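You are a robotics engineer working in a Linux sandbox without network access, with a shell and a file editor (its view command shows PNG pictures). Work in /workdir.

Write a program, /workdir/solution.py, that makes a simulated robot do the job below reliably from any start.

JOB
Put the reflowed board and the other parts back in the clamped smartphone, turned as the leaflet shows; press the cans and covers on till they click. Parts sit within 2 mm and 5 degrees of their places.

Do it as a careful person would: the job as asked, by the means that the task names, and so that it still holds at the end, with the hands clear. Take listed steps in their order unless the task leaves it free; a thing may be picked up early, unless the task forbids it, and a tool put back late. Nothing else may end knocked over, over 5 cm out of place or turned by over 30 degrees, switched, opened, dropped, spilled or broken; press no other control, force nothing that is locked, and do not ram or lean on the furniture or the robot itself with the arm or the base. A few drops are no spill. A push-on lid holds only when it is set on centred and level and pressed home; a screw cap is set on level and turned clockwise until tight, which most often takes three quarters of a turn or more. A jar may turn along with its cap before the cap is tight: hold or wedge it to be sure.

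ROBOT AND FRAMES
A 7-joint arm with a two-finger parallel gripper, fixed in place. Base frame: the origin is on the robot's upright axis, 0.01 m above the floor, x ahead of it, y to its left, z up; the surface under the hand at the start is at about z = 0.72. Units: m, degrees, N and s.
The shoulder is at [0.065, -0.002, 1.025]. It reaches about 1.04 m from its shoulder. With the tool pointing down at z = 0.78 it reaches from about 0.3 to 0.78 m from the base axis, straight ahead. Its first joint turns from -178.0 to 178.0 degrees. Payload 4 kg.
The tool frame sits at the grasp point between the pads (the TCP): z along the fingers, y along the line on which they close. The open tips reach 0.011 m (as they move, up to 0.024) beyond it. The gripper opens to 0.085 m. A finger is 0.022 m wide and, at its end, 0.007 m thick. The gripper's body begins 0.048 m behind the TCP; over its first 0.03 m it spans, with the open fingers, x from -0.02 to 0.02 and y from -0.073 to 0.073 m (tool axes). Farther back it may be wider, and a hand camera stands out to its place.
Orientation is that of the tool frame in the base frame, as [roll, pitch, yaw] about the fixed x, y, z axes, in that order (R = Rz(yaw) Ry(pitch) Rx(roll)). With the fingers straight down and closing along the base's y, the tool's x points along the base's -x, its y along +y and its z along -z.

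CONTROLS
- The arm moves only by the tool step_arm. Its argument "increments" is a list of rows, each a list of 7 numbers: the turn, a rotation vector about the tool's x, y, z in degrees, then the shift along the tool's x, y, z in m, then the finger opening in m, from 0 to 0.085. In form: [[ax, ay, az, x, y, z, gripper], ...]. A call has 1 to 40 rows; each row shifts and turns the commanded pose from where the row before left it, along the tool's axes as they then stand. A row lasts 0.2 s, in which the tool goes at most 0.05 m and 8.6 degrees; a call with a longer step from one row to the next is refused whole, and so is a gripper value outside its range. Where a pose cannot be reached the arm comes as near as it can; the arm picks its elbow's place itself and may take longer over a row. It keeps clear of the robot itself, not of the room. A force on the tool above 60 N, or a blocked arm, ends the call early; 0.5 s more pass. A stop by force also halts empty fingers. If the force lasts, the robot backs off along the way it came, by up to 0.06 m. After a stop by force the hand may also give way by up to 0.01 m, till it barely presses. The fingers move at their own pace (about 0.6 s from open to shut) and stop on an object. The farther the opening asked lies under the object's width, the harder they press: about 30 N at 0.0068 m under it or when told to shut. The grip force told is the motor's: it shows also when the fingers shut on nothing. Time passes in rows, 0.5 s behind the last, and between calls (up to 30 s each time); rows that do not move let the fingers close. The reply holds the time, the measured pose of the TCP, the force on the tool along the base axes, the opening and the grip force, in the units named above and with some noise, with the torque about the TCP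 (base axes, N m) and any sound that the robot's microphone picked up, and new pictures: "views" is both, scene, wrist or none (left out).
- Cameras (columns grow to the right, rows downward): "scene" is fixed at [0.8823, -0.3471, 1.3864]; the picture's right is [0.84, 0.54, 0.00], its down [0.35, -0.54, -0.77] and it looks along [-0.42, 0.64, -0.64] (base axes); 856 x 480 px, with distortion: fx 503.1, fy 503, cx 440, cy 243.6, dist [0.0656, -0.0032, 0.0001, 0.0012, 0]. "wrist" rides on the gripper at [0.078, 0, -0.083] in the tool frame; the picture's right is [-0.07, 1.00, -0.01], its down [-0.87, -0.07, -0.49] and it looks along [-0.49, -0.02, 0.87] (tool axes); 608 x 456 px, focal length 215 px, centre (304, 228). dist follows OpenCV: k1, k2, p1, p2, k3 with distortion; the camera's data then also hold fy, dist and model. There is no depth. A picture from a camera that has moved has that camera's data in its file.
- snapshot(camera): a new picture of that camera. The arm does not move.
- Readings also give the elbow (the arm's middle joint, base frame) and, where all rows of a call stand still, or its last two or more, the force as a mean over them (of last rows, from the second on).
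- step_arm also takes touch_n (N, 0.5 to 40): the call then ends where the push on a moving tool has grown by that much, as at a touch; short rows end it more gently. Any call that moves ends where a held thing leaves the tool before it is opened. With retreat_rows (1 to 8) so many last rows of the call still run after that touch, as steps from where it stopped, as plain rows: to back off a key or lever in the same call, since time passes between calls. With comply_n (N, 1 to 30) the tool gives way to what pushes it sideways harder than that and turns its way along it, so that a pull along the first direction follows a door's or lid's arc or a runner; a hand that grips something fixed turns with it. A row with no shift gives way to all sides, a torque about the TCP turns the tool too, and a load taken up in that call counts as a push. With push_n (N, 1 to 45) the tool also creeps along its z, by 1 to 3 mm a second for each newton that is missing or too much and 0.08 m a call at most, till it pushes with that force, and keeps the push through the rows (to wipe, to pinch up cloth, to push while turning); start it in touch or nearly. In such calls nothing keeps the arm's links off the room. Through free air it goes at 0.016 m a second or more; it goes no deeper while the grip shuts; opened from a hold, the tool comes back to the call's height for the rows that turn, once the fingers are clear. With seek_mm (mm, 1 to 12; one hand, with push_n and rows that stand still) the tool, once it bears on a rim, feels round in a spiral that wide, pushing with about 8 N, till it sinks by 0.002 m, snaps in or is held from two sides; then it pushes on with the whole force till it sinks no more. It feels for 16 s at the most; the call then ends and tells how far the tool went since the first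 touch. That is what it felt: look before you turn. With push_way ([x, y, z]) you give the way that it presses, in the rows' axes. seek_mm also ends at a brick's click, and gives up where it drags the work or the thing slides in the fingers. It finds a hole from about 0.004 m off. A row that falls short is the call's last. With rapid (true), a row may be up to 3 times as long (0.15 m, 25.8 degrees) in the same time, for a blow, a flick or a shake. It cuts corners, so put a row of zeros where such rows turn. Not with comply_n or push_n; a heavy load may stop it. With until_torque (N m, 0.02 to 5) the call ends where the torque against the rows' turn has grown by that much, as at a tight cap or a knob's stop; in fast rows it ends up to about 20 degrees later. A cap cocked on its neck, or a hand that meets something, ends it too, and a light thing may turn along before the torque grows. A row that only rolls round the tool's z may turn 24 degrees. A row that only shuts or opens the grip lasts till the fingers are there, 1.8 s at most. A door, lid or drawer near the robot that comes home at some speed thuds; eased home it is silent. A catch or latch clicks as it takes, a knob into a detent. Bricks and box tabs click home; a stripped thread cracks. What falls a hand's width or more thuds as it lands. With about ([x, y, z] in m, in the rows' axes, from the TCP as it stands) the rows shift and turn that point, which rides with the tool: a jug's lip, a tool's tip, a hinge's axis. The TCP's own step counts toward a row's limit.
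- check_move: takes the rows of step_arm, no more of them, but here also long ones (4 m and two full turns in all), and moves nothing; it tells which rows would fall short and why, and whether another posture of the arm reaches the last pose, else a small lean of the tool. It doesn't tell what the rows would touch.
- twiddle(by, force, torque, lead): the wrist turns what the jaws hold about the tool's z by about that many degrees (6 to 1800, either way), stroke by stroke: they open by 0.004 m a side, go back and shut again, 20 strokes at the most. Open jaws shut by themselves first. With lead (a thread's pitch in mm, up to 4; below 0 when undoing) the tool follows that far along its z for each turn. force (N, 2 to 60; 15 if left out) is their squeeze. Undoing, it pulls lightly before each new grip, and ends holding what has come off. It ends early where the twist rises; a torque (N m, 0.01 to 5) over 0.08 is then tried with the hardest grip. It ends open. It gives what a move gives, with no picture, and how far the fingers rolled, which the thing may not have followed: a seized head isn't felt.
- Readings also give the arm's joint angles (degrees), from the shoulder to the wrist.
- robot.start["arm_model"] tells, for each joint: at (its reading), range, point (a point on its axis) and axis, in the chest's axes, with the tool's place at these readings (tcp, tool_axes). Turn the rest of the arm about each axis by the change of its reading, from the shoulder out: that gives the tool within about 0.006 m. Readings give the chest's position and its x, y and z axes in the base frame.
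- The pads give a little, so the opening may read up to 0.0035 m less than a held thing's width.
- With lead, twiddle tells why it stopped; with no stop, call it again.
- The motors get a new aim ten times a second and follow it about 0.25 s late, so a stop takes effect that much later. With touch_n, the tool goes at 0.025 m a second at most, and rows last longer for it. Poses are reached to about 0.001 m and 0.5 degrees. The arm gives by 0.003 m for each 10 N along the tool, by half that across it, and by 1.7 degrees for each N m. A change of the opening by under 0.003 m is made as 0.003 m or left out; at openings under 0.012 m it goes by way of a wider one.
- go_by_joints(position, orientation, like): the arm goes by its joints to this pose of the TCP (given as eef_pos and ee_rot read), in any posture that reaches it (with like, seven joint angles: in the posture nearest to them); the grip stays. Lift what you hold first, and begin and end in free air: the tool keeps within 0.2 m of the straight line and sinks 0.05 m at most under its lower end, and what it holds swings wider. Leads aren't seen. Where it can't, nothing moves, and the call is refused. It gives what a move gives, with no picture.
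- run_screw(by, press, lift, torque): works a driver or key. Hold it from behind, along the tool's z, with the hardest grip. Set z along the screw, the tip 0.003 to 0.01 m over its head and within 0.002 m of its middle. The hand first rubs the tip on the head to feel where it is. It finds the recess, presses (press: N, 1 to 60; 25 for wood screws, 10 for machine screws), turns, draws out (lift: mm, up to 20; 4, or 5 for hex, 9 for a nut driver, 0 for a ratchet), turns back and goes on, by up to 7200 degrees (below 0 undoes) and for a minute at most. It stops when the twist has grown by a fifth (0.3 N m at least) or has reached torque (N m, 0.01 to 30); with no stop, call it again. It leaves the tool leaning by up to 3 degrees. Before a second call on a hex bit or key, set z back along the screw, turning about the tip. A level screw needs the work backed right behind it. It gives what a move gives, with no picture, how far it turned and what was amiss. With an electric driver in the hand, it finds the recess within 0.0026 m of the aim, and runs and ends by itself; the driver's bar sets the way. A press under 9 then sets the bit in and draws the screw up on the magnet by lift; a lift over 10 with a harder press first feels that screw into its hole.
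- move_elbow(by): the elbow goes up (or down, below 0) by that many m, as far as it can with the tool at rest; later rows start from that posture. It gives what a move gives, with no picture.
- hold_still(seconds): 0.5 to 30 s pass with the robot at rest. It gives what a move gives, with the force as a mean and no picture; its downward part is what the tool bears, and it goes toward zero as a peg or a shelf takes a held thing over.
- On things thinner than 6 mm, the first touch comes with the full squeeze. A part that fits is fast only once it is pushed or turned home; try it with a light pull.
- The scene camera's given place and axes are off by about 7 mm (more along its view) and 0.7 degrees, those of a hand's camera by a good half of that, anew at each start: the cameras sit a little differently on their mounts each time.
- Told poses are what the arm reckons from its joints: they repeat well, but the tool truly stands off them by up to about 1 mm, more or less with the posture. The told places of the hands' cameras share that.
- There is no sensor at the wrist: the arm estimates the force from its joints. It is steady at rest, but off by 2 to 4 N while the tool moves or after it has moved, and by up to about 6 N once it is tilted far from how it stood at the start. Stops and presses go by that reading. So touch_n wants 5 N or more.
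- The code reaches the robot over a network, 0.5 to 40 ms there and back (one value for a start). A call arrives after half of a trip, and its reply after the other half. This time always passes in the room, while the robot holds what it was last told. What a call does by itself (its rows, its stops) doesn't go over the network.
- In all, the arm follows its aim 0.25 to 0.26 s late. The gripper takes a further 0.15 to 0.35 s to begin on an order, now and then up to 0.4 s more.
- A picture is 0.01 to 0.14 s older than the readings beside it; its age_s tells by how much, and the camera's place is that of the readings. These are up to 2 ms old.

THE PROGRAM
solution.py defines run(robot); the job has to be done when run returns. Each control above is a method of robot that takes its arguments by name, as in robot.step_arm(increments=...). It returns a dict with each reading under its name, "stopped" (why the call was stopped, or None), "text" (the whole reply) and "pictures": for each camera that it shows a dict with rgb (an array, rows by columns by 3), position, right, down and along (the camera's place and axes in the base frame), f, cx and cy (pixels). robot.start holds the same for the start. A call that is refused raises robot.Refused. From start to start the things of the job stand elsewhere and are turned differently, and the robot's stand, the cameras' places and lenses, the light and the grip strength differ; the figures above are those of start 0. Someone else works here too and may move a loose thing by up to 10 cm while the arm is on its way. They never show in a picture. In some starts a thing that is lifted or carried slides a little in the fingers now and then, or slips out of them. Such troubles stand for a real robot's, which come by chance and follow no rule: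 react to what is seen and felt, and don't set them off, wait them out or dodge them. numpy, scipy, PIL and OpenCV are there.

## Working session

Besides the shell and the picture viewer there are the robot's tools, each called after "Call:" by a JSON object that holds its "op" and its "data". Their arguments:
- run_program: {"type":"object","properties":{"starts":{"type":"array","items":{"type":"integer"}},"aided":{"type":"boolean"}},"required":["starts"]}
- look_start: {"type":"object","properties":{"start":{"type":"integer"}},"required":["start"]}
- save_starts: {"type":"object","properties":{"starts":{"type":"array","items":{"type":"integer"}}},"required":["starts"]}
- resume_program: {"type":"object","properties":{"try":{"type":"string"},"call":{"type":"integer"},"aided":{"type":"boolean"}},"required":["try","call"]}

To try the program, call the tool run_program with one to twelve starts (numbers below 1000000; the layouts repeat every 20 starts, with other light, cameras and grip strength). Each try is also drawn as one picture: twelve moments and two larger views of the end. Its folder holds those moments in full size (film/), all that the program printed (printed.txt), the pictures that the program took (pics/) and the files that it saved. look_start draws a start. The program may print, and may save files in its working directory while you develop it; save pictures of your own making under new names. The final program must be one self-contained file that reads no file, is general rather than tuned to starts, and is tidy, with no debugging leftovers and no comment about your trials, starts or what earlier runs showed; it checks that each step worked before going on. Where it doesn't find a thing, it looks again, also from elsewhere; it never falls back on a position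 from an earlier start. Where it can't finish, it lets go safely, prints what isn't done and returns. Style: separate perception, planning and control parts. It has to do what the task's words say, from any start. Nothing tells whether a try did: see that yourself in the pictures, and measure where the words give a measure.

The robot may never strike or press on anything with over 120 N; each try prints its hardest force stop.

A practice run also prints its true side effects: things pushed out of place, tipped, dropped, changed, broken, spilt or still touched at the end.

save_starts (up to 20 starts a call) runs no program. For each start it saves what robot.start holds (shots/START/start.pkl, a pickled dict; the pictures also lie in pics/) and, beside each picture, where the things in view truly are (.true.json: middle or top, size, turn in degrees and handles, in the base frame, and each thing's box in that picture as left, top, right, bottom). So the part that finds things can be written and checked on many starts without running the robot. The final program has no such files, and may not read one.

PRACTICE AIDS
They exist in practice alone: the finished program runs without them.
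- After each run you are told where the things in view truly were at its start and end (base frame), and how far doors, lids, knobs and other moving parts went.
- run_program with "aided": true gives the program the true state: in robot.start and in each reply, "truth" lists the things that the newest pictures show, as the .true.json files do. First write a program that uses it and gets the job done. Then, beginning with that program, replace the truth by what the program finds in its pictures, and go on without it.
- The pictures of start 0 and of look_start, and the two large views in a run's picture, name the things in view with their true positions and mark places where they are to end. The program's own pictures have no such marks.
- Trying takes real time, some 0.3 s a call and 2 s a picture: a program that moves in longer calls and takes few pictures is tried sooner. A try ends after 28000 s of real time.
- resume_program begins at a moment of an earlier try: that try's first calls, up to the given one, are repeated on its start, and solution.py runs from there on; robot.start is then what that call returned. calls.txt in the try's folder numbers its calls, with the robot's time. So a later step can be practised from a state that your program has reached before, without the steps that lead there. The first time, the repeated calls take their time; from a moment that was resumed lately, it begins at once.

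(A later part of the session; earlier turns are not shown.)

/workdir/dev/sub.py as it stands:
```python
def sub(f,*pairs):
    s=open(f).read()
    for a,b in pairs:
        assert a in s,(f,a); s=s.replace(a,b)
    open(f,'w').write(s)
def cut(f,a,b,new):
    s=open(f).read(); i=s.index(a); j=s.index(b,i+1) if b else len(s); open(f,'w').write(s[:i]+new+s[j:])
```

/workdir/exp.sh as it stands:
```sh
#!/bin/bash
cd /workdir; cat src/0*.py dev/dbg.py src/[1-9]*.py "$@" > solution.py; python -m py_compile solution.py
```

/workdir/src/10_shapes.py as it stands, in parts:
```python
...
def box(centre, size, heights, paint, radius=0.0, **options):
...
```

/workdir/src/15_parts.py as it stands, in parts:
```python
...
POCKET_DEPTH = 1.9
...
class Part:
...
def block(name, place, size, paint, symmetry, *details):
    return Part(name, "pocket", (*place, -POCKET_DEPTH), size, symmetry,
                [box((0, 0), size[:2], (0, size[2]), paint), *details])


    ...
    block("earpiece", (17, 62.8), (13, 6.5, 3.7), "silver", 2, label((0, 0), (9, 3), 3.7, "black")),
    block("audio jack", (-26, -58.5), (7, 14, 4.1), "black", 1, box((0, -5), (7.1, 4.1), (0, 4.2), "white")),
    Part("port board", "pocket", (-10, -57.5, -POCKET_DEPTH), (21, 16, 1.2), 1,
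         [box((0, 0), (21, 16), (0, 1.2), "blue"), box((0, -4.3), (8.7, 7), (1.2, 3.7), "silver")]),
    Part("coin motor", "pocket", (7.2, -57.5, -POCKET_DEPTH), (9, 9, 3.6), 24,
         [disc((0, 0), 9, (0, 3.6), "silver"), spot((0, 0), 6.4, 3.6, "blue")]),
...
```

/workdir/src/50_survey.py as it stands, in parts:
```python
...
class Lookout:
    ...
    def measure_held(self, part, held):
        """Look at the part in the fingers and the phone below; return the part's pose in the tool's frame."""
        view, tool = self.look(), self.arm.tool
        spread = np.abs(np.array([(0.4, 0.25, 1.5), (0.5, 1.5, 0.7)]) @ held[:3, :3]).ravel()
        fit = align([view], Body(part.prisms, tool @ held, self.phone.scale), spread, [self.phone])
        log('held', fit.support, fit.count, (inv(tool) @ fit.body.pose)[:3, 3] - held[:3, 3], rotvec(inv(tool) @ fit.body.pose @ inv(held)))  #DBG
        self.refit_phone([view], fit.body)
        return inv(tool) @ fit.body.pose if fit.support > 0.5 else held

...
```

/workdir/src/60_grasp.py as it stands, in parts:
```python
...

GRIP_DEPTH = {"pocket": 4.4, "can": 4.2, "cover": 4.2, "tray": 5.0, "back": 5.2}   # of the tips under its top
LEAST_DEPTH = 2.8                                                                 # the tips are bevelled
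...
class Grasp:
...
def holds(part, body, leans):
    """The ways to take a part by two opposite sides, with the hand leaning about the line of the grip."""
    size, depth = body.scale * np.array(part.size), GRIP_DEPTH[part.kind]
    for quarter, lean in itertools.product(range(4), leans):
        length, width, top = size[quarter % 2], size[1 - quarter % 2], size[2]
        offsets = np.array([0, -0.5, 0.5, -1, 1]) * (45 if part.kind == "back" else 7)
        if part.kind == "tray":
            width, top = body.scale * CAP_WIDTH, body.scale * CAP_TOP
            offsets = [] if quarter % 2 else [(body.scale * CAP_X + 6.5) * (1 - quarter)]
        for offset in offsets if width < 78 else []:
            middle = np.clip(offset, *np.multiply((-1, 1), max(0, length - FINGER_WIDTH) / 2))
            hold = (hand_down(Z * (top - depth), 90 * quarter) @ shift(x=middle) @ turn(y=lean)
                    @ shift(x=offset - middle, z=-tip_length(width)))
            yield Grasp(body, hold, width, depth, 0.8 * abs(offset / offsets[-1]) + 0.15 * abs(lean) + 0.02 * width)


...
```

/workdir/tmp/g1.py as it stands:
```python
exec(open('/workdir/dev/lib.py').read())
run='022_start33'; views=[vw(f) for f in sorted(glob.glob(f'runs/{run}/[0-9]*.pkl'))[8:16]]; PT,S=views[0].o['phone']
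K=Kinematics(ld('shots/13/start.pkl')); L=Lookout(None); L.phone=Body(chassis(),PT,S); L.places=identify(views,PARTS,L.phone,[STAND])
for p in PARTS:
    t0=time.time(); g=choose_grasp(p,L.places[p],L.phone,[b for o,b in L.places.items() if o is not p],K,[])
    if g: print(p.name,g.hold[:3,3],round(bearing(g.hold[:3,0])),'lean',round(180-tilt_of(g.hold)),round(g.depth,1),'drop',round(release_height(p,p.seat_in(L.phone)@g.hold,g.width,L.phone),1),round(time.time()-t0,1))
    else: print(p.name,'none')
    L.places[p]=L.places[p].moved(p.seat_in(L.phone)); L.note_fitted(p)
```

Call:
{"op": "run_program", "data": {"starts": [20,11], "aided": true}}

```text
start 20: the program ran to its end; ended at 260 s after 175 calls; force stops 0; side effects: none; picture: runs/024_start20/film.png
truly, at the start (base frame, m): reflowed main board middle [0.435, 0.513, 0.736], turned -33.0 degrees; main camera middle [0.365, 0.483, 0.738], turned 130.0 degrees; wide camera middle [0.407, 0.455, 0.737], turned -39.0 degrees; macro camera middle [0.288, 0.477, 0.737], turned -34.0 degrees; earpiece middle [0.244, 0.507, 0.736], turned -30.0 degrees; coin motor middle [0.281, 0.554, 0.736], turned 124.0 degrees; audio jack middle [0.33, 0.443, 0.737], turned -140.0 degrees; loudspeaker middle [0.377, 0.407, 0.737], turned 145.0 degrees; port board middle [0.325, 0.357, 0.736], turned -27.0 degrees; phone battery middle [0.697, 0.306, 0.737], turned 150.0 degrees; card tray middle [0.565, 0.169, 0.735], turned 111.0 degrees; large shield can middle [0.383, 0.555, 0.734], turned 147.0 degrees; small shield can middle [0.331, 0.596, 0.734], turned -126.0 degrees; board cover middle [0.624, 0.228, 0.734], turned 122.0 degrees; lower cover middle [0.248, 0.416, 0.734], turned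 -25.0 degrees; back cover middle [0.764, 0.104, 0.728], turned 131.0 degrees
truly, at the end (base frame, m): reflowed main board middle [0.57, 0.387, 0.751], turned -39.0 degrees; main camera middle [0.365, 0.483, 0.738], turned 130.0 degrees; wide camera middle [0.407, 0.455, 0.737], turned -39.0 degrees; macro camera middle [0.288, 0.477, 0.737], turned -34.0 degrees; earpiece middle [0.244, 0.507, 0.736], turned -30.0 degrees; audio jack middle [0.33, 0.443, 0.737], turned -140.0 degrees; loudspeaker middle [0.377, 0.407, 0.737], turned 145.0 degrees; port board middle [0.325, 0.357, 0.736], turned -27.0 degrees; phone battery middle [0.697, 0.306, 0.737], turned 150.0 degrees; card tray middle [0.565, 0.169, 0.735], turned 111.0 degrees; large shield can middle [0.577, 0.383, 0.753], turned -39.0 degrees; small shield can middle [0.564, 0.401, 0.753], turned 142.0 degrees; board cover middle [0.624, 0.228, 0.734], turned 122.0 degrees; lower cover middle [0.248, 0.416, 0.734], turned -25.0 degrees; back cover middle [0.764, 0.104, 0.728], turned 131.0 degrees; blue parts board middle [0.683, 0.202, 0.727], turned -44.0 degrees

start 11: the program ran to its end; ended at 241 s after 168 calls; force stops 0; side effects: none; picture: runs/024_start11/film.png
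truly, at the start (base frame, m): reflowed main board middle [0.411, 0.389, 0.736], turned -78.0 degrees; main camera middle [0.352, 0.358, 0.738], turned -100.0 degrees; wide camera middle [0.34, 0.41, 0.737], turned -42.0 degrees; macro camera middle [0.267, 0.453, 0.737], turned 95.0 degrees; earpiece middle [0.256, 0.501, 0.736], turned -69.0 degrees; coin motor middle [0.324, 0.463, 0.736], turned 122.0 degrees; audio jack middle [0.28, 0.398, 0.737], turned 9.0 degrees; loudspeaker middle [0.289, 0.345, 0.737], turned -62.0 degrees; port board middle [0.224, 0.336, 0.737], turned 100.0 degrees; phone battery middle [0.665, 0.164, 0.737], turned 105.0 degrees; card tray middle [0.507, 0.054, 0.735], turned -58.0 degrees; large shield can middle [0.392, 0.452, 0.734], turned 106.0 degrees; small shield can middle [0.377, 0.516, 0.734], turned 17.0 degrees; board cover middle [0.579, 0.103, 0.734], turned 124.0 degrees; lower cover middle [0.201, 0.424, 0.734], turned -74.0 degrees; back cover middle [0.539, -0.063, 0.73], turned -40.0 degrees
truly, at the end (base frame, m): reflowed main board middle [0.519, 0.272, 0.751], turned -51.0 degrees; main camera middle [0.352, 0.358, 0.738], turned -100.0 degrees; wide camera middle [0.34, 0.41, 0.737], turned -42.0 degrees; macro camera middle [0.267, 0.453, 0.737], turned 95.0 degrees; coin motor middle [0.324, 0.463, 0.736], turned 122.0 degrees; audio jack middle [0.28, 0.398, 0.737], turned 9.0 degrees; loudspeaker middle [0.289, 0.345, 0.737], turned -62.0 degrees; port board middle [0.224, 0.336, 0.737], turned 100.0 degrees; phone battery middle [0.665, 0.164, 0.737], turned 105.0 degrees; card tray middle [0.507, 0.054, 0.735], turned -58.0 degrees; large shield can middle [0.524, 0.267, 0.753], turned -50.0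 degrees; small shield can middle [0.516, 0.287, 0.753], turned -49.0 degrees; board cover middle [0.579, 0.103, 0.734], turned 124.0 degrees; lower cover middle [0.201, 0.424, 0.734], turned -74.0 degrees; back cover middle [0.539, -0.063, 0.73], turned -40.0 degrees; blue parts board middle [0.294, 0.429, 0.728], turned -77.0 degrees
```

```bash
cd /workdir && python dev/lg.py 024 -p can | grep -E "##|=====|held|!|release|inspect|press|gripped" | cut -c1-120
```

```text
## 024_start11 3 attempts
76/22 ===== small shield can 24.02
90/25 gripped [-0.19 -0.25 -0.61 -0.1 -0.2 -0.04] -0.094 19.3
95/26 held 0.962 53 [0.26 -0.05 0.4] [-0.08 -3.57 0.19]
99/26 release [-0.31 -0.06 7.54 0.04 3.51 -0.05] -0.094 19.2
107/28 inspect 0.985 194 0.995 [0.39 -0.08 1.17 -0.52 1.59 0.98] true [-0.3 0.5 1.3 0.7 0]
115/28   ! heard: snap
115/28 press True [-3.5 -1 13.3] [-0.41 -0.76 0.52 0.2 -0.1 -0.18]
121/30 inspect 1. 172 0.996 [0.03 -0.05 -0.45 0.48 1.34 1.11] true [-0.3 0.5 0.3 0.7 0]
121/30 ===== large shield can 24.957
135/33 gripped [-0.28 -0.03 0.03 -0.1 -0 0.03] -0.463 18.2
140/34 held 0.812 69 [0.41 0.03 0.85] [-0.32 -5.21 0.86]
145/34 release [0.25 0.17 5.76 -0.1 5.35 -0.6] -0.463 18.6
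153/36 inspect 0.952 210 0.996 [-0.01 -0.29 0.76 0.32 0.44 0.3] true [0.5 -0.2 1.3 0.7 0]
162/36   ! heard: snap
162/36 press True [-3.4 -2.1 16.8] [0.24 -1.2 0.94 0.4 -0.1 0.26]
168/38 inspect 0.995 201 0.977 [-0.28 -0.19 -1.07 1.05 1.7 0.35] true [0.5 -0.2 0.3 0.7 0]
## 024_start20 3 attempts
80/22 ===== small shield can 24.386
94/25 gripped [-0.08 -0.04 0.14 0.1 0 0.12] 0.00808 20.
99/26 held 0.488 41 [0.14 0 1.41] [0.05 -0.27 -0.14]
104/26 release [0.27 -0.58 6.54 -0.27 0.04 0.02] 0.00808 20.7
112/28 inspect 0.985 194 0.994 [-0.15 -0.28 0.64 -1.19 5.84 1.05] true [0.4 0.1 1.1 0.8 0]
121/28   ! heard: snap
121/28 press True [-4.1 -3.2 12.6] [0.23 -0.65 0.67 0.2 0 0.08]
127/30 inspect 0.995 194 0.995 [-0.03 -0.27 0.08 0.18 4.78 0.55] true [-0.4 -0.5 0.1 0.8 0]
127/30 ===== large shield can 25.376
141/33 gripped [-0.31 0.04 -0.12 -0 -0.1 -0.16] -0.187 19.
146/34 held 1. 35 [0.6 0 3.71] [-0.05 -3.97 0.16]
151/34 release [0.05 -0.23 2.92 0.07 4.01 -0.54] -0.187 20.3
159/36 inspect 0.919 209 0.998 [-0.55 -0.25 0.47 0.01 2.27 -0.36] true [-0.6 -0.6 1 -0.2 0]
169/36   ! heard: snap
169/36 press True [-5.6 -3.4 18.4] [0.74 0.66 1.19 -0.1 0.1 0.3]
175/38 inspect 0.996 224 1.002 [-0.09 -0.31 -0.07 -1.08 0.72 -0.46] true [0.1 0 0 -0.2 0]
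```

```bash
cd /workdir && export OMP_NUM_THREADS=1
cat > tmp/e.py <<'E'
exec(open('dev/sub.py').read())
def swap(a,b): return (a+b,b+a)
sub('src/15_parts.py',swap('''    block("audio jack", (-26, -58.5), (7, 14, 4.1), "black", 1, box((0, -5), (7.1, 4.1), (0, 4.2), "white")),
''','''    Part("port board", "pocket", (-10, -57.5, -POCKET_DEPTH), (21, 16, 1.2), 1,
         [box((0, 0), (21, 16), (0, 1.2), "blue"), box((0, -4.3), (8.7, 7), (1.2, 3.7), "silver")]),
'''))
sub('src/60_grasp.py',('{"pocket": 4.4, "can": 4.2, "cover": 4.2, "tray": 5.0, "back": 5.2}','{"pocket": 7.0, "can": 8.0, "cover": 7.0, "tray": 8.0, "back": 6.0}'),
('''            yield Grasp(body, hold, width, depth, 0.8 * abs(offset / offsets[-1]) + 0.15 * abs(lean) + 0.02 * width)
''','''            yield Grasp(body, hold, width, depth, 0.8 * abs(offset / offsets[-1]) + 0.15 * abs(lean) + risk)
'''),('''        if part.kind == "tray":
            width, top''','''        thin = part.kind == "pocket" and part.size[2] < 3   # then the pads reach its stand, which may be as wide as it
        risk = 3.0 * (thin and width < length) + 0.02 * width
        if part.kind == "tray":
            width, top'''))
sub('src/50_survey.py',('(0.4, 0.25, 1.5), (0.5, 1.5, 0.7)','(0.3, 0.25, 2.0), (0.4, 0.6, 0.5)'))
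E
python tmp/e.py; python tmp/g1.py | cut -c1-70; ./exp.sh
```

```text
reflowed main board [ 0.    0.   17.17] 90 lean 0 7.0 drop 7.2 0.1
small shield can [-3.5   0.   17.88] 0 lean 0 8.0 drop 6.6 0.1
large shield can [ 0.    0.   17.47] 0 lean 0 8.0 drop 6.6 0.1
wide camera [ 0.    0.   21.96] 0 lean 0 7.0 drop 5.0 0.2
macro camera [-0.   -7.   21.61] 90 lean 0 7.0 drop 5.4 0.2
main camera [ 0.    7.   22.51] 90 lean 0 7.0 drop 4.3 0.2
selfie camera [ 0.    3.5  20.63] 90 lean 0 7.0 drop 6.4 0.2
earpiece [ 0.    3.5  20.88] 90 lean 0 7.0 drop 6.6 0.1
port board [ 0.    0.   18.07] -90 lean 0 7.0 drop 8.2 0.1
audio jack [ 0.    0.   21.26] 0 lean 0 7.0 drop 5.3 0.1
coin motor [ 0.    0.   20.88] 90 lean 0 7.0 drop 5.8 1.1
loudspeaker [ 0.    0.   21.42] 0 lean 0 7.0 drop 5.1 0.1
phone battery [ 0.    0.   16.94] 90 lean 0 7.0 drop 4.9 0.1
lower cover [ 0.    0.   19.97] 0 lean 0 7.0 drop 7.1 0.1
board cover [ 0.    0.   18.57] 0 lean 0 7.0 drop 7.1 0.2
card tray [20.64 -0.   18.14] 180 lean 0 8.0 drop 13.6 0.0
back cover [ -0.   -46.77  18.38] 90 lean 6 5.1 drop 1.0 0.6
```

Call:
{"op": "run_program", "data": {"starts": [41,43,45,46,50,55], "aided": true}}

```text
start 41: the program ran to its end; ended at 2186 s after 1454 calls; force stops 0; side effects: ph left was pushed out of place; picture: runs/025_start41/film.png
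truly, at the start (base frame, m): reflowed main board middle [0.648, 0.274, 0.753], turned 61.0 degrees; main camera middle [0.587, 0.263, 0.754], turned -89.0 degrees; wide camera middle [0.589, 0.315, 0.754], turned -99.0 degrees; macro camera middle [0.59, 0.36, 0.754], turned -99.0 degrees; selfie camera middle [0.592, 0.411, 0.753], turned -89.0 degrees; earpiece middle [0.535, 0.311, 0.753], turned 88.0 degrees; coin motor middle [0.536, 0.362, 0.753], turned 93.0 degrees; audio jack middle [0.54, 0.413, 0.753], turned 34.0 degrees; loudspeaker middle [0.535, 0.267, 0.753], turned -78.0 degrees; port board middle [0.475, 0.277, 0.753], turned -76.0 degrees; phone battery middle [0.675, -0.024, 0.753], turned -98.0 degrees; card tray middle [0.504, -0.032, 0.752], turned -82.0 degrees; large shield can middle [0.648, 0.334, 0.751], turned 93.0 degrees; small shield can middle [0.65, 0.395, 0.751], turned 176.0 degrees; board cover middle [0.575, -0.029, 0.75], turned 89.0 degrees; lower cover middle [0.473, 0.354, 0.75], turned 88.0 degrees
truly, at the end (base frame, m): reflowed main board middle [0.642, 0.04, 0.747], turned -84.0 degrees; main camera middle [0.637, 0.191, 0.766], turned -172.0 degrees; wide camera middle [0.691, 0.194, 0.765], turned 58.0 degrees; macro camera middle [0.735, 0.197, 0.765], turned 157.0 degrees; selfie camera middle [0.783, 0.194, 0.766], turned -177.0 degrees; coin motor middle [0.728, 0.245, 0.758], turned -2.0 degrees; audio jack middle [0.772, 0.248, 0.759], turned 88.0 degrees; loudspeaker middle [0.641, 0.23, 0.766], turned 176.0 degrees; port board middle [0.657, 0.29, 0.753], turned 12.0 degrees; large shield can middle [0.714, 0.127, 0.779], turned 10.0 degrees; small shield can middle [0.776, 0.121, 0.777], turned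 92.0 degrees; back cover middle [0.607, 0.094, 0.779], turned -93.0 degrees; blue parts board middle [0.707, 0.211, 0.762], turned -174.0 degrees; blue parts board middle [0.605, -0.086, 0.745], turned -84.0 degrees; leaflet middle [0.911, 0.01, 0.88], turned -94.0 degrees
small shield can: the fingers cannot get at it
small shield can: the fingers cannot get at it
small shield can: the fingers cannot get at it
large shield can: the fingers cannot get at it
large shield can: the fingers cannot get at it
large shield can: the fingers cannot get at it
wide camera: something is in the way of the fingers
wide camera: something is in the way of the fingers
wide camera: something is in the way of the fingers
macro camera: it is nowhere to be seen
macro camera: it is nowhere to be seen
macro camera: it is nowhere to be seen
main camera: something is in the way of the fingers
main camera: it is nowhere to be seen
main camera: it is nowhere to be seen
selfie camera: it is no longer where it was
selfie camera: it is no longer where it was
selfie camera: it is no longer where it was
port board: something is in the way of the fingers
port board: the fingers cannot get at it
port board: the fingers cannot get at it
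audio jack: something is in the way of the fingers
audio jack: the fingers cannot get at it
audio jack: the fingers cannot get at it
coin motor: something is in the way of the fingers
coin motor: the fingers did not get hold of it
coin motor: the fingers did not get hold of it
loudspeaker: it is no longer where it was
loudspeaker: the fingers cannot get at it
loudspeaker: the fingers cannot get at it
board cover: the arm did not get to a pose
board cover: it is nowhere to be seen
board cover: it is nowhere to be seen

start 43: the program ran to its end; ended at 1065 s after 832 calls; force stops 0; side effects: ph left was pushed out of place; picture: runs/025_start43/film.png
truly, at the start (base frame, m): reflowed main board middle [0.436, 0.51, 0.745], turned 101.0 degrees; main camera middle [0.407, 0.452, 0.746], turned 118.0 degrees; wide camera middle [0.294, 0.484, 0.746], turned 166.0 degrees; macro camera middle [0.33, 0.526, 0.746], turned -51.0 degrees; selfie camera middle [0.292, 0.563, 0.745], turned 137.0 degrees; earpiece middle [0.251, 0.519, 0.745], turned -46.0 degrees; coin motor middle [0.368, 0.49, 0.745], turned 136.0 degrees; audio jack middle [0.33, 0.447, 0.745], turned -139.0 degrees; loudspeaker middle [0.37, 0.413, 0.745], turned 154.0 degrees; port board middle [0.311, 0.367, 0.745], turned 149.0 degrees; phone battery middle [0.665, 0.319, 0.745], turned -12.0 degrees; card tray middle [0.567, 0.156, 0.744], turned 158.0 degrees; large shield can middle [0.393, 0.554, 0.743], turned 141.0 degrees; small shield can middle [0.346, 0.599, 0.743], turned 36.0 degrees; board cover middle [0.614, 0.226, 0.742], turned 172.0 degrees; lower cover middle [0.246, 0.432, 0.742], turned -44.0 degrees
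truly, at the end (base frame, m): main camera middle [0.421, 0.453, 0.763], turned 90.0 degrees; wide camera middle [0.378, 0.534, 0.752], turned -102.0 degrees; macro camera middle [0.431, 0.548, 0.763], turned -100.0 degrees; selfie camera middle [0.434, 0.6, 0.759], turned 88.0 degrees; earpiece middle [0.372, 0.604, 0.748], turned -83.0 degrees; audio jack middle [0.557, 0.424, 0.761], turned 143.0 degrees; port board middle [0.288, 0.463, 0.753], turned 92.0 degrees; large shield can middle [0.49, 0.517, 0.766], turned 91.0 degrees; small shield can middle [0.497, 0.582, 0.762], turned -8.0 degrees; back cover middle [0.515, 0.36, 0.766], turned -41.0 degrees; blue parts board middle [0.395, 0.523, 0.752], turned -93.0 degrees; blue parts board middle [0.673, 0.212, 0.736], turned -29.0 degrees; leaflet middle [0.669, 0.624, 0.859], turned -44.0 degrees
small shield can: something is in the way of the fingers
small shield can: something is in the way of the fingers
small shield can: the fingers cannot get at it
large shield can: the fingers cannot get at it
large shield can: the fingers cannot get at it
large shield can: the fingers cannot get at it
wide camera: it is no longer where it was
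wide camera: it is no longer where it was
wide camera: it is no longer where it was
macro camera: the fingers cannot get at it
macro camera: the fingers cannot get at it
macro camera: the fingers cannot get at it
main camera: something is in the way of the fingers
main camera: the fingers did not get hold of it
main camera: something is in the way of the fingers
earpiece: the fingers cannot get at it
earpiece: the fingers cannot get at it
earpiece: the fingers cannot get at it
port board: the fingers cannot get at it
port board: the fingers cannot get at it
port board: the fingers cannot get at it
audio jack: something is in the way of the fingers
audio jack: it is no longer where it was
audio jack: something is in the way of the fingers
coin motor: something is in the way of the fingers

start 45: the program ran to its end; ended at 1429 s after 1012 calls; force stops 0; side effects: none; picture: runs/025_start45/film.png
truly, at the start (base frame, m): reflowed main board middle [0.544, 0.504, 0.751], turned 170.0 degrees; main camera middle [0.516, 0.455, 0.753], turned -59.0 degrees; wide camera middle [0.478, 0.487, 0.752], turned -34.0 degrees; loudspeaker middle [0.484, 0.417, 0.752], turned 147.0 degrees; port board middle [0.432, 0.374, 0.751], turned -179.0 degrees; phone battery middle [0.788, 0.184, 0.752], turned 104.0 degrees; card tray middle [0.616, 0.159, 0.75], turned -72.0 degrees; large shield can middle [0.498, 0.547, 0.749], turned -39.0 degrees; board cover middle [0.697, 0.166, 0.749], turned 101.0 degrees; lower cover middle [0.368, 0.428, 0.749], turned 143.0 degrees; back cover middle [0.796, 0.013, 0.744], turned 89.0 degrees; blue parts board middle [0.724, 0.12, 0.743], turned -77.0 degrees
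truly, at the end (base frame, m): macro camera middle [0.375, 0.434, 0.746], turned -31.0 degrees; earpiece middle [0.373, 0.44, 0.744], turned -134.0 degrees; coin motor middle [0.433, 0.425, 0.746], turned -26.0 degrees; large shield can middle [0.483, 0.472, 0.743], turned -72.0 degrees; small shield can middle [0.449, 0.533, 0.743], turned 56.0 degrees; back cover middle [0.611, 0.324, 0.769], turned -47.0 degrees; blue parts board middle [0.467, 0.438, 0.743], turned -27.0 degrees; blue parts board middle [0.724, 0.119, 0.743], turned -78.0 degrees; leaflet middle [0.867, 0.451, 0.87], turned -49.0 degrees
reflowed main board: the fingers did not get hold of it
reflowed main board: something is in the way of the fingers
small shield can: the fingers cannot get at it
small shield can: the fingers cannot get at it
small shield can: the fingers cannot get at it
large shield can: the fingers cannot get at it
large shield can: the fingers cannot get at it
large shield can: the fingers cannot get at it
macro camera: it is nowhere to be seen
macro camera: it is nowhere to be seen
macro camera: it is nowhere to be seen
main camera: something is in the way of the fingers
selfie camera: something is in the way of the fingers
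selfie camera: something is in the way of the fingers
earpiece: the fingers cannot get at it
earpiece: the fingers cannot get at it
earpiece: the fingers cannot get at it
coin motor: something is in the way of the fingers
coin motor: something is in the way of the fingers
coin motor: something is in the way of the fingers
back cover: it slipped out of the fingers

start 46: the program ran to its end; ended at 1251 s after 955 calls; force stops 0; side effects: none; picture: runs/025_start46/film.png
truly, at the start (base frame, m): reflowed main board middle [0.454, 0.564, 0.75], turned -35.0 degrees; main camera middle [0.448, 0.505, 0.751], turned -56.0 degrees; wide camera middle [0.403, 0.526, 0.751], turned -180.0 degrees; macro camera middle [0.357, 0.55, 0.751], turned -34.0 degrees; selfie camera middle [0.333, 0.502, 0.75], turned 165.0 degrees; earpiece middle [0.291, 0.524, 0.75], turned -10.0 degrees; coin motor middle [0.313, 0.572, 0.75], turned 162.0 degrees; audio jack middle [0.377, 0.48, 0.75], turned 60.0 degrees; loudspeaker middle [0.42, 0.461, 0.75], turned -9.0 degrees; port board middle [0.39, 0.404, 0.75], turned 1.0 degrees; phone battery middle [0.668, 0.276, 0.751], turned 155.0 degrees; card tray middle [0.532, 0.159, 0.749], turned -45.0 degrees; large shield can middle [0.405, 0.592, 0.748], turned 155.0 degrees; small shield can middle [0.35, 0.62, 0.748], turned 52.0 degrees; board cover middle [0.601, 0.209, 0.748], turned -61.0 degrees; lower cover middle [0.307, 0.442, 0.748], turned 154.0 degrees
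truly, at the end (base frame, m): coin motor middle [0.072, 0.518, 0.74], turned -151.0 degrees; lower cover middle [0.339, 0.462, 0.75], turned 70.0 degrees; back cover middle [0.543, 0.341, 0.768], turned -46.0 degrees; blue parts board middle [0.648, 0.184, 0.742], turned -44.0 degrees; blue parts board middle [0.358, 0.503, 0.742], turned -13.0 degrees; leaflet middle [0.789, 0.41, 0.865], turned -48.0 degrees
port board: something is in the way of the fingers
coin motor: something is in the way of the fingers
coin motor: something is in the way of the fingers
coin motor: something is in the way of the fingers
lower cover: it is nowhere to be seen
lower cover: it is nowhere to be seen
lower cover: it is nowhere to be seen

start 50: the program ran to its end; ended at 854 s after 688 calls; force stops 0; side effects: none; picture: runs/025_start50/film.png
truly, at the start (base frame, m): reflowed main board middle [0.682, 0.223, 0.75], turned 53.0 degrees; main camera middle [0.611, 0.219, 0.751], turned -95.0 degrees; wide camera middle [0.623, 0.273, 0.751], turned -95.0 degrees; earpiece middle [0.588, 0.392, 0.75], turned 90.0 degrees; audio jack middle [0.566, 0.285, 0.75], turned -16.0 degrees; loudspeaker middle [0.559, 0.238, 0.75], turned -108.0 degrees; port board middle [0.488, 0.253, 0.75], turned -93.0 degrees; phone battery middle [0.702, -0.108, 0.75], turned -98.0 degrees; card tray middle [0.516, -0.085, 0.749], turned -94.0 degrees; large shield can middle [0.69, 0.285, 0.747], turned 83.0 degrees; small shield can middle [0.704, 0.348, 0.747], turned -13.0 degrees; board cover middle [0.599, -0.101, 0.747], turned 97.0 degrees; lower cover middle [0.509, 0.349, 0.747], turned 84.0 degrees; back cover middle [0.628, -0.313, 0.741], turned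 102.0 degrees; blue parts board middle [0.616, -0.158, 0.741], turned -94.0 degrees; leaflet middle [0.884, 0.04, 0.87], turned -91.0 degrees
truly, at the end (base frame, m): loudspeaker middle [0.541, 0.246, 0.742], turned -109.0 degrees; back cover middle [0.608, 0.078, 0.767], turned -90.0 degrees; blue parts board middle [0.591, 0.312, 0.741], turned -102.0 degrees; blue parts board middle [0.616, -0.158, 0.741], turned -94.0 degrees; leaflet middle [0.884, 0.04, 0.87], turned -91.0 degrees
loudspeaker: something is in the way of the fingers
loudspeaker: the fingers cannot get at it
loudspeaker: the fingers cannot get at it

start 55: the program ran to its end; ended at 2112 s after 1452 calls; force stops 0; side effects: none; picture: runs/025_start55/film.png
truly, at the start (base frame, m): reflowed main board middle [0.608, 0.334, 0.741], turned 45.0 degrees; main camera middle [0.49, 0.353, 0.743], turned 66.0 degrees; wide camera middle [0.579, 0.431, 0.742], turned 67.0 degrees; macro camera middle [0.563, 0.386, 0.742], turned -150.0 degrees; audio jack middle [0.509, 0.405, 0.742], turned -25.0 degrees; loudspeaker middle [0.542, 0.335, 0.742], turned -123.0 degrees; port board middle [0.427, 0.387, 0.742], turned -77.0 degrees; phone battery middle [0.684, 0.03, 0.742], turned 109.0 degrees; card tray middle [0.493, 0.015, 0.74], turned 97.0 degrees; large shield can middle [0.629, 0.387, 0.739], turned 74.0 degrees; small shield can middle [0.651, 0.446, 0.739], turned 157.0 degrees; board cover middle [0.586, 0.016, 0.739], turned 81.0 degrees; lower cover middle [0.463, 0.47, 0.739], turned -115.0 degrees; back cover middle [0.646, -0.152, 0.734], turned -75.0 degrees
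truly, at the end (base frame, m): wide camera middle [0.621, 0.407, 0.734], turned -167.0 degrees; macro camera middle [0.613, 0.386, 0.734], turned 175.0 degrees; earpiece middle [0.57, 0.435, 0.733], turned -113.0 degrees; audio jack middle [0.537, 0.368, 0.733], turned -41.0 degrees; loudspeaker middle [0.566, 0.32, 0.739], turned -119.0 degrees; port board middle [0.46, 0.386, 0.738], turned -116.0 degrees; card tray middle [0.626, 0.13, 0.734], turned -115.0 degrees; large shield can middle [0.651, 0.329, 0.732], turned 47.0 degrees; small shield can middle [0.652, 0.391, 0.732], turned 48.0 degrees; lower cover middle [0.505, 0.437, 0.733], turned -118.0 degrees; back cover middle [0.595, 0.186, 0.758], turned -91.0 degrees; blue parts board middle [0.586, 0.405, 0.733], turned -122.0 degrees; blue parts board middle [0.602, -0.036, 0.733], turned -86.0 degrees; leaflet middle [0.879, 0.161, 0.859], turned -90.0 degrees
reflowed main board: something is in the way of the fingers
small shield can: the fingers cannot get at it
small shield can: the fingers cannot get at it
small shield can: the fingers cannot get at it
large shield can: something is in the way of the fingers
large shield can: something is in the way of the fingers
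large shield can: something is in the way of the fingers
wide camera: the fingers did not get hold of it
wide camera: the fingers did not get hold of it
wide camera: the fingers did not get hold of it
macro camera: it is nowhere to be seen
macro camera: it is nowhere to be seen
macro camera: it is nowhere to be seen
selfie camera: something is in the way of the fingers
selfie camera: the arm was stopped (the arm was blocked (hand on something outside); the commanded pose is now the measured one)
selfie camera: something is in the way of the fingers
earpiece: something is in the way of the fingers
earpiece: something is in the way of the fingers
earpiece: something is in the way of the fingers
port board: the fingers cannot get at it
port board: the fingers cannot get at it
port board: the fingers cannot get at it
audio jack: something is in the way of the fingers
audio jack: the fingers cannot get at it
audio jack: the fingers cannot get at it
coin motor: something is in the way of the fingers
loudspeaker: it is nowhere to be seen
loudspeaker: it is nowhere to be seen
loudspeaker: it is nowhere to be seen
lower cover: the fingers cannot get at it
lower cover: the fingers cannot get at it
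lower cover: the fingers cannot get at it
card tray: it does not go into its slot
card tray: it is nowhere to be seen
card tray: it is nowhere to be seen
back cover: something is in the way of the fingers
back cover: something is in the way of the fingers
```

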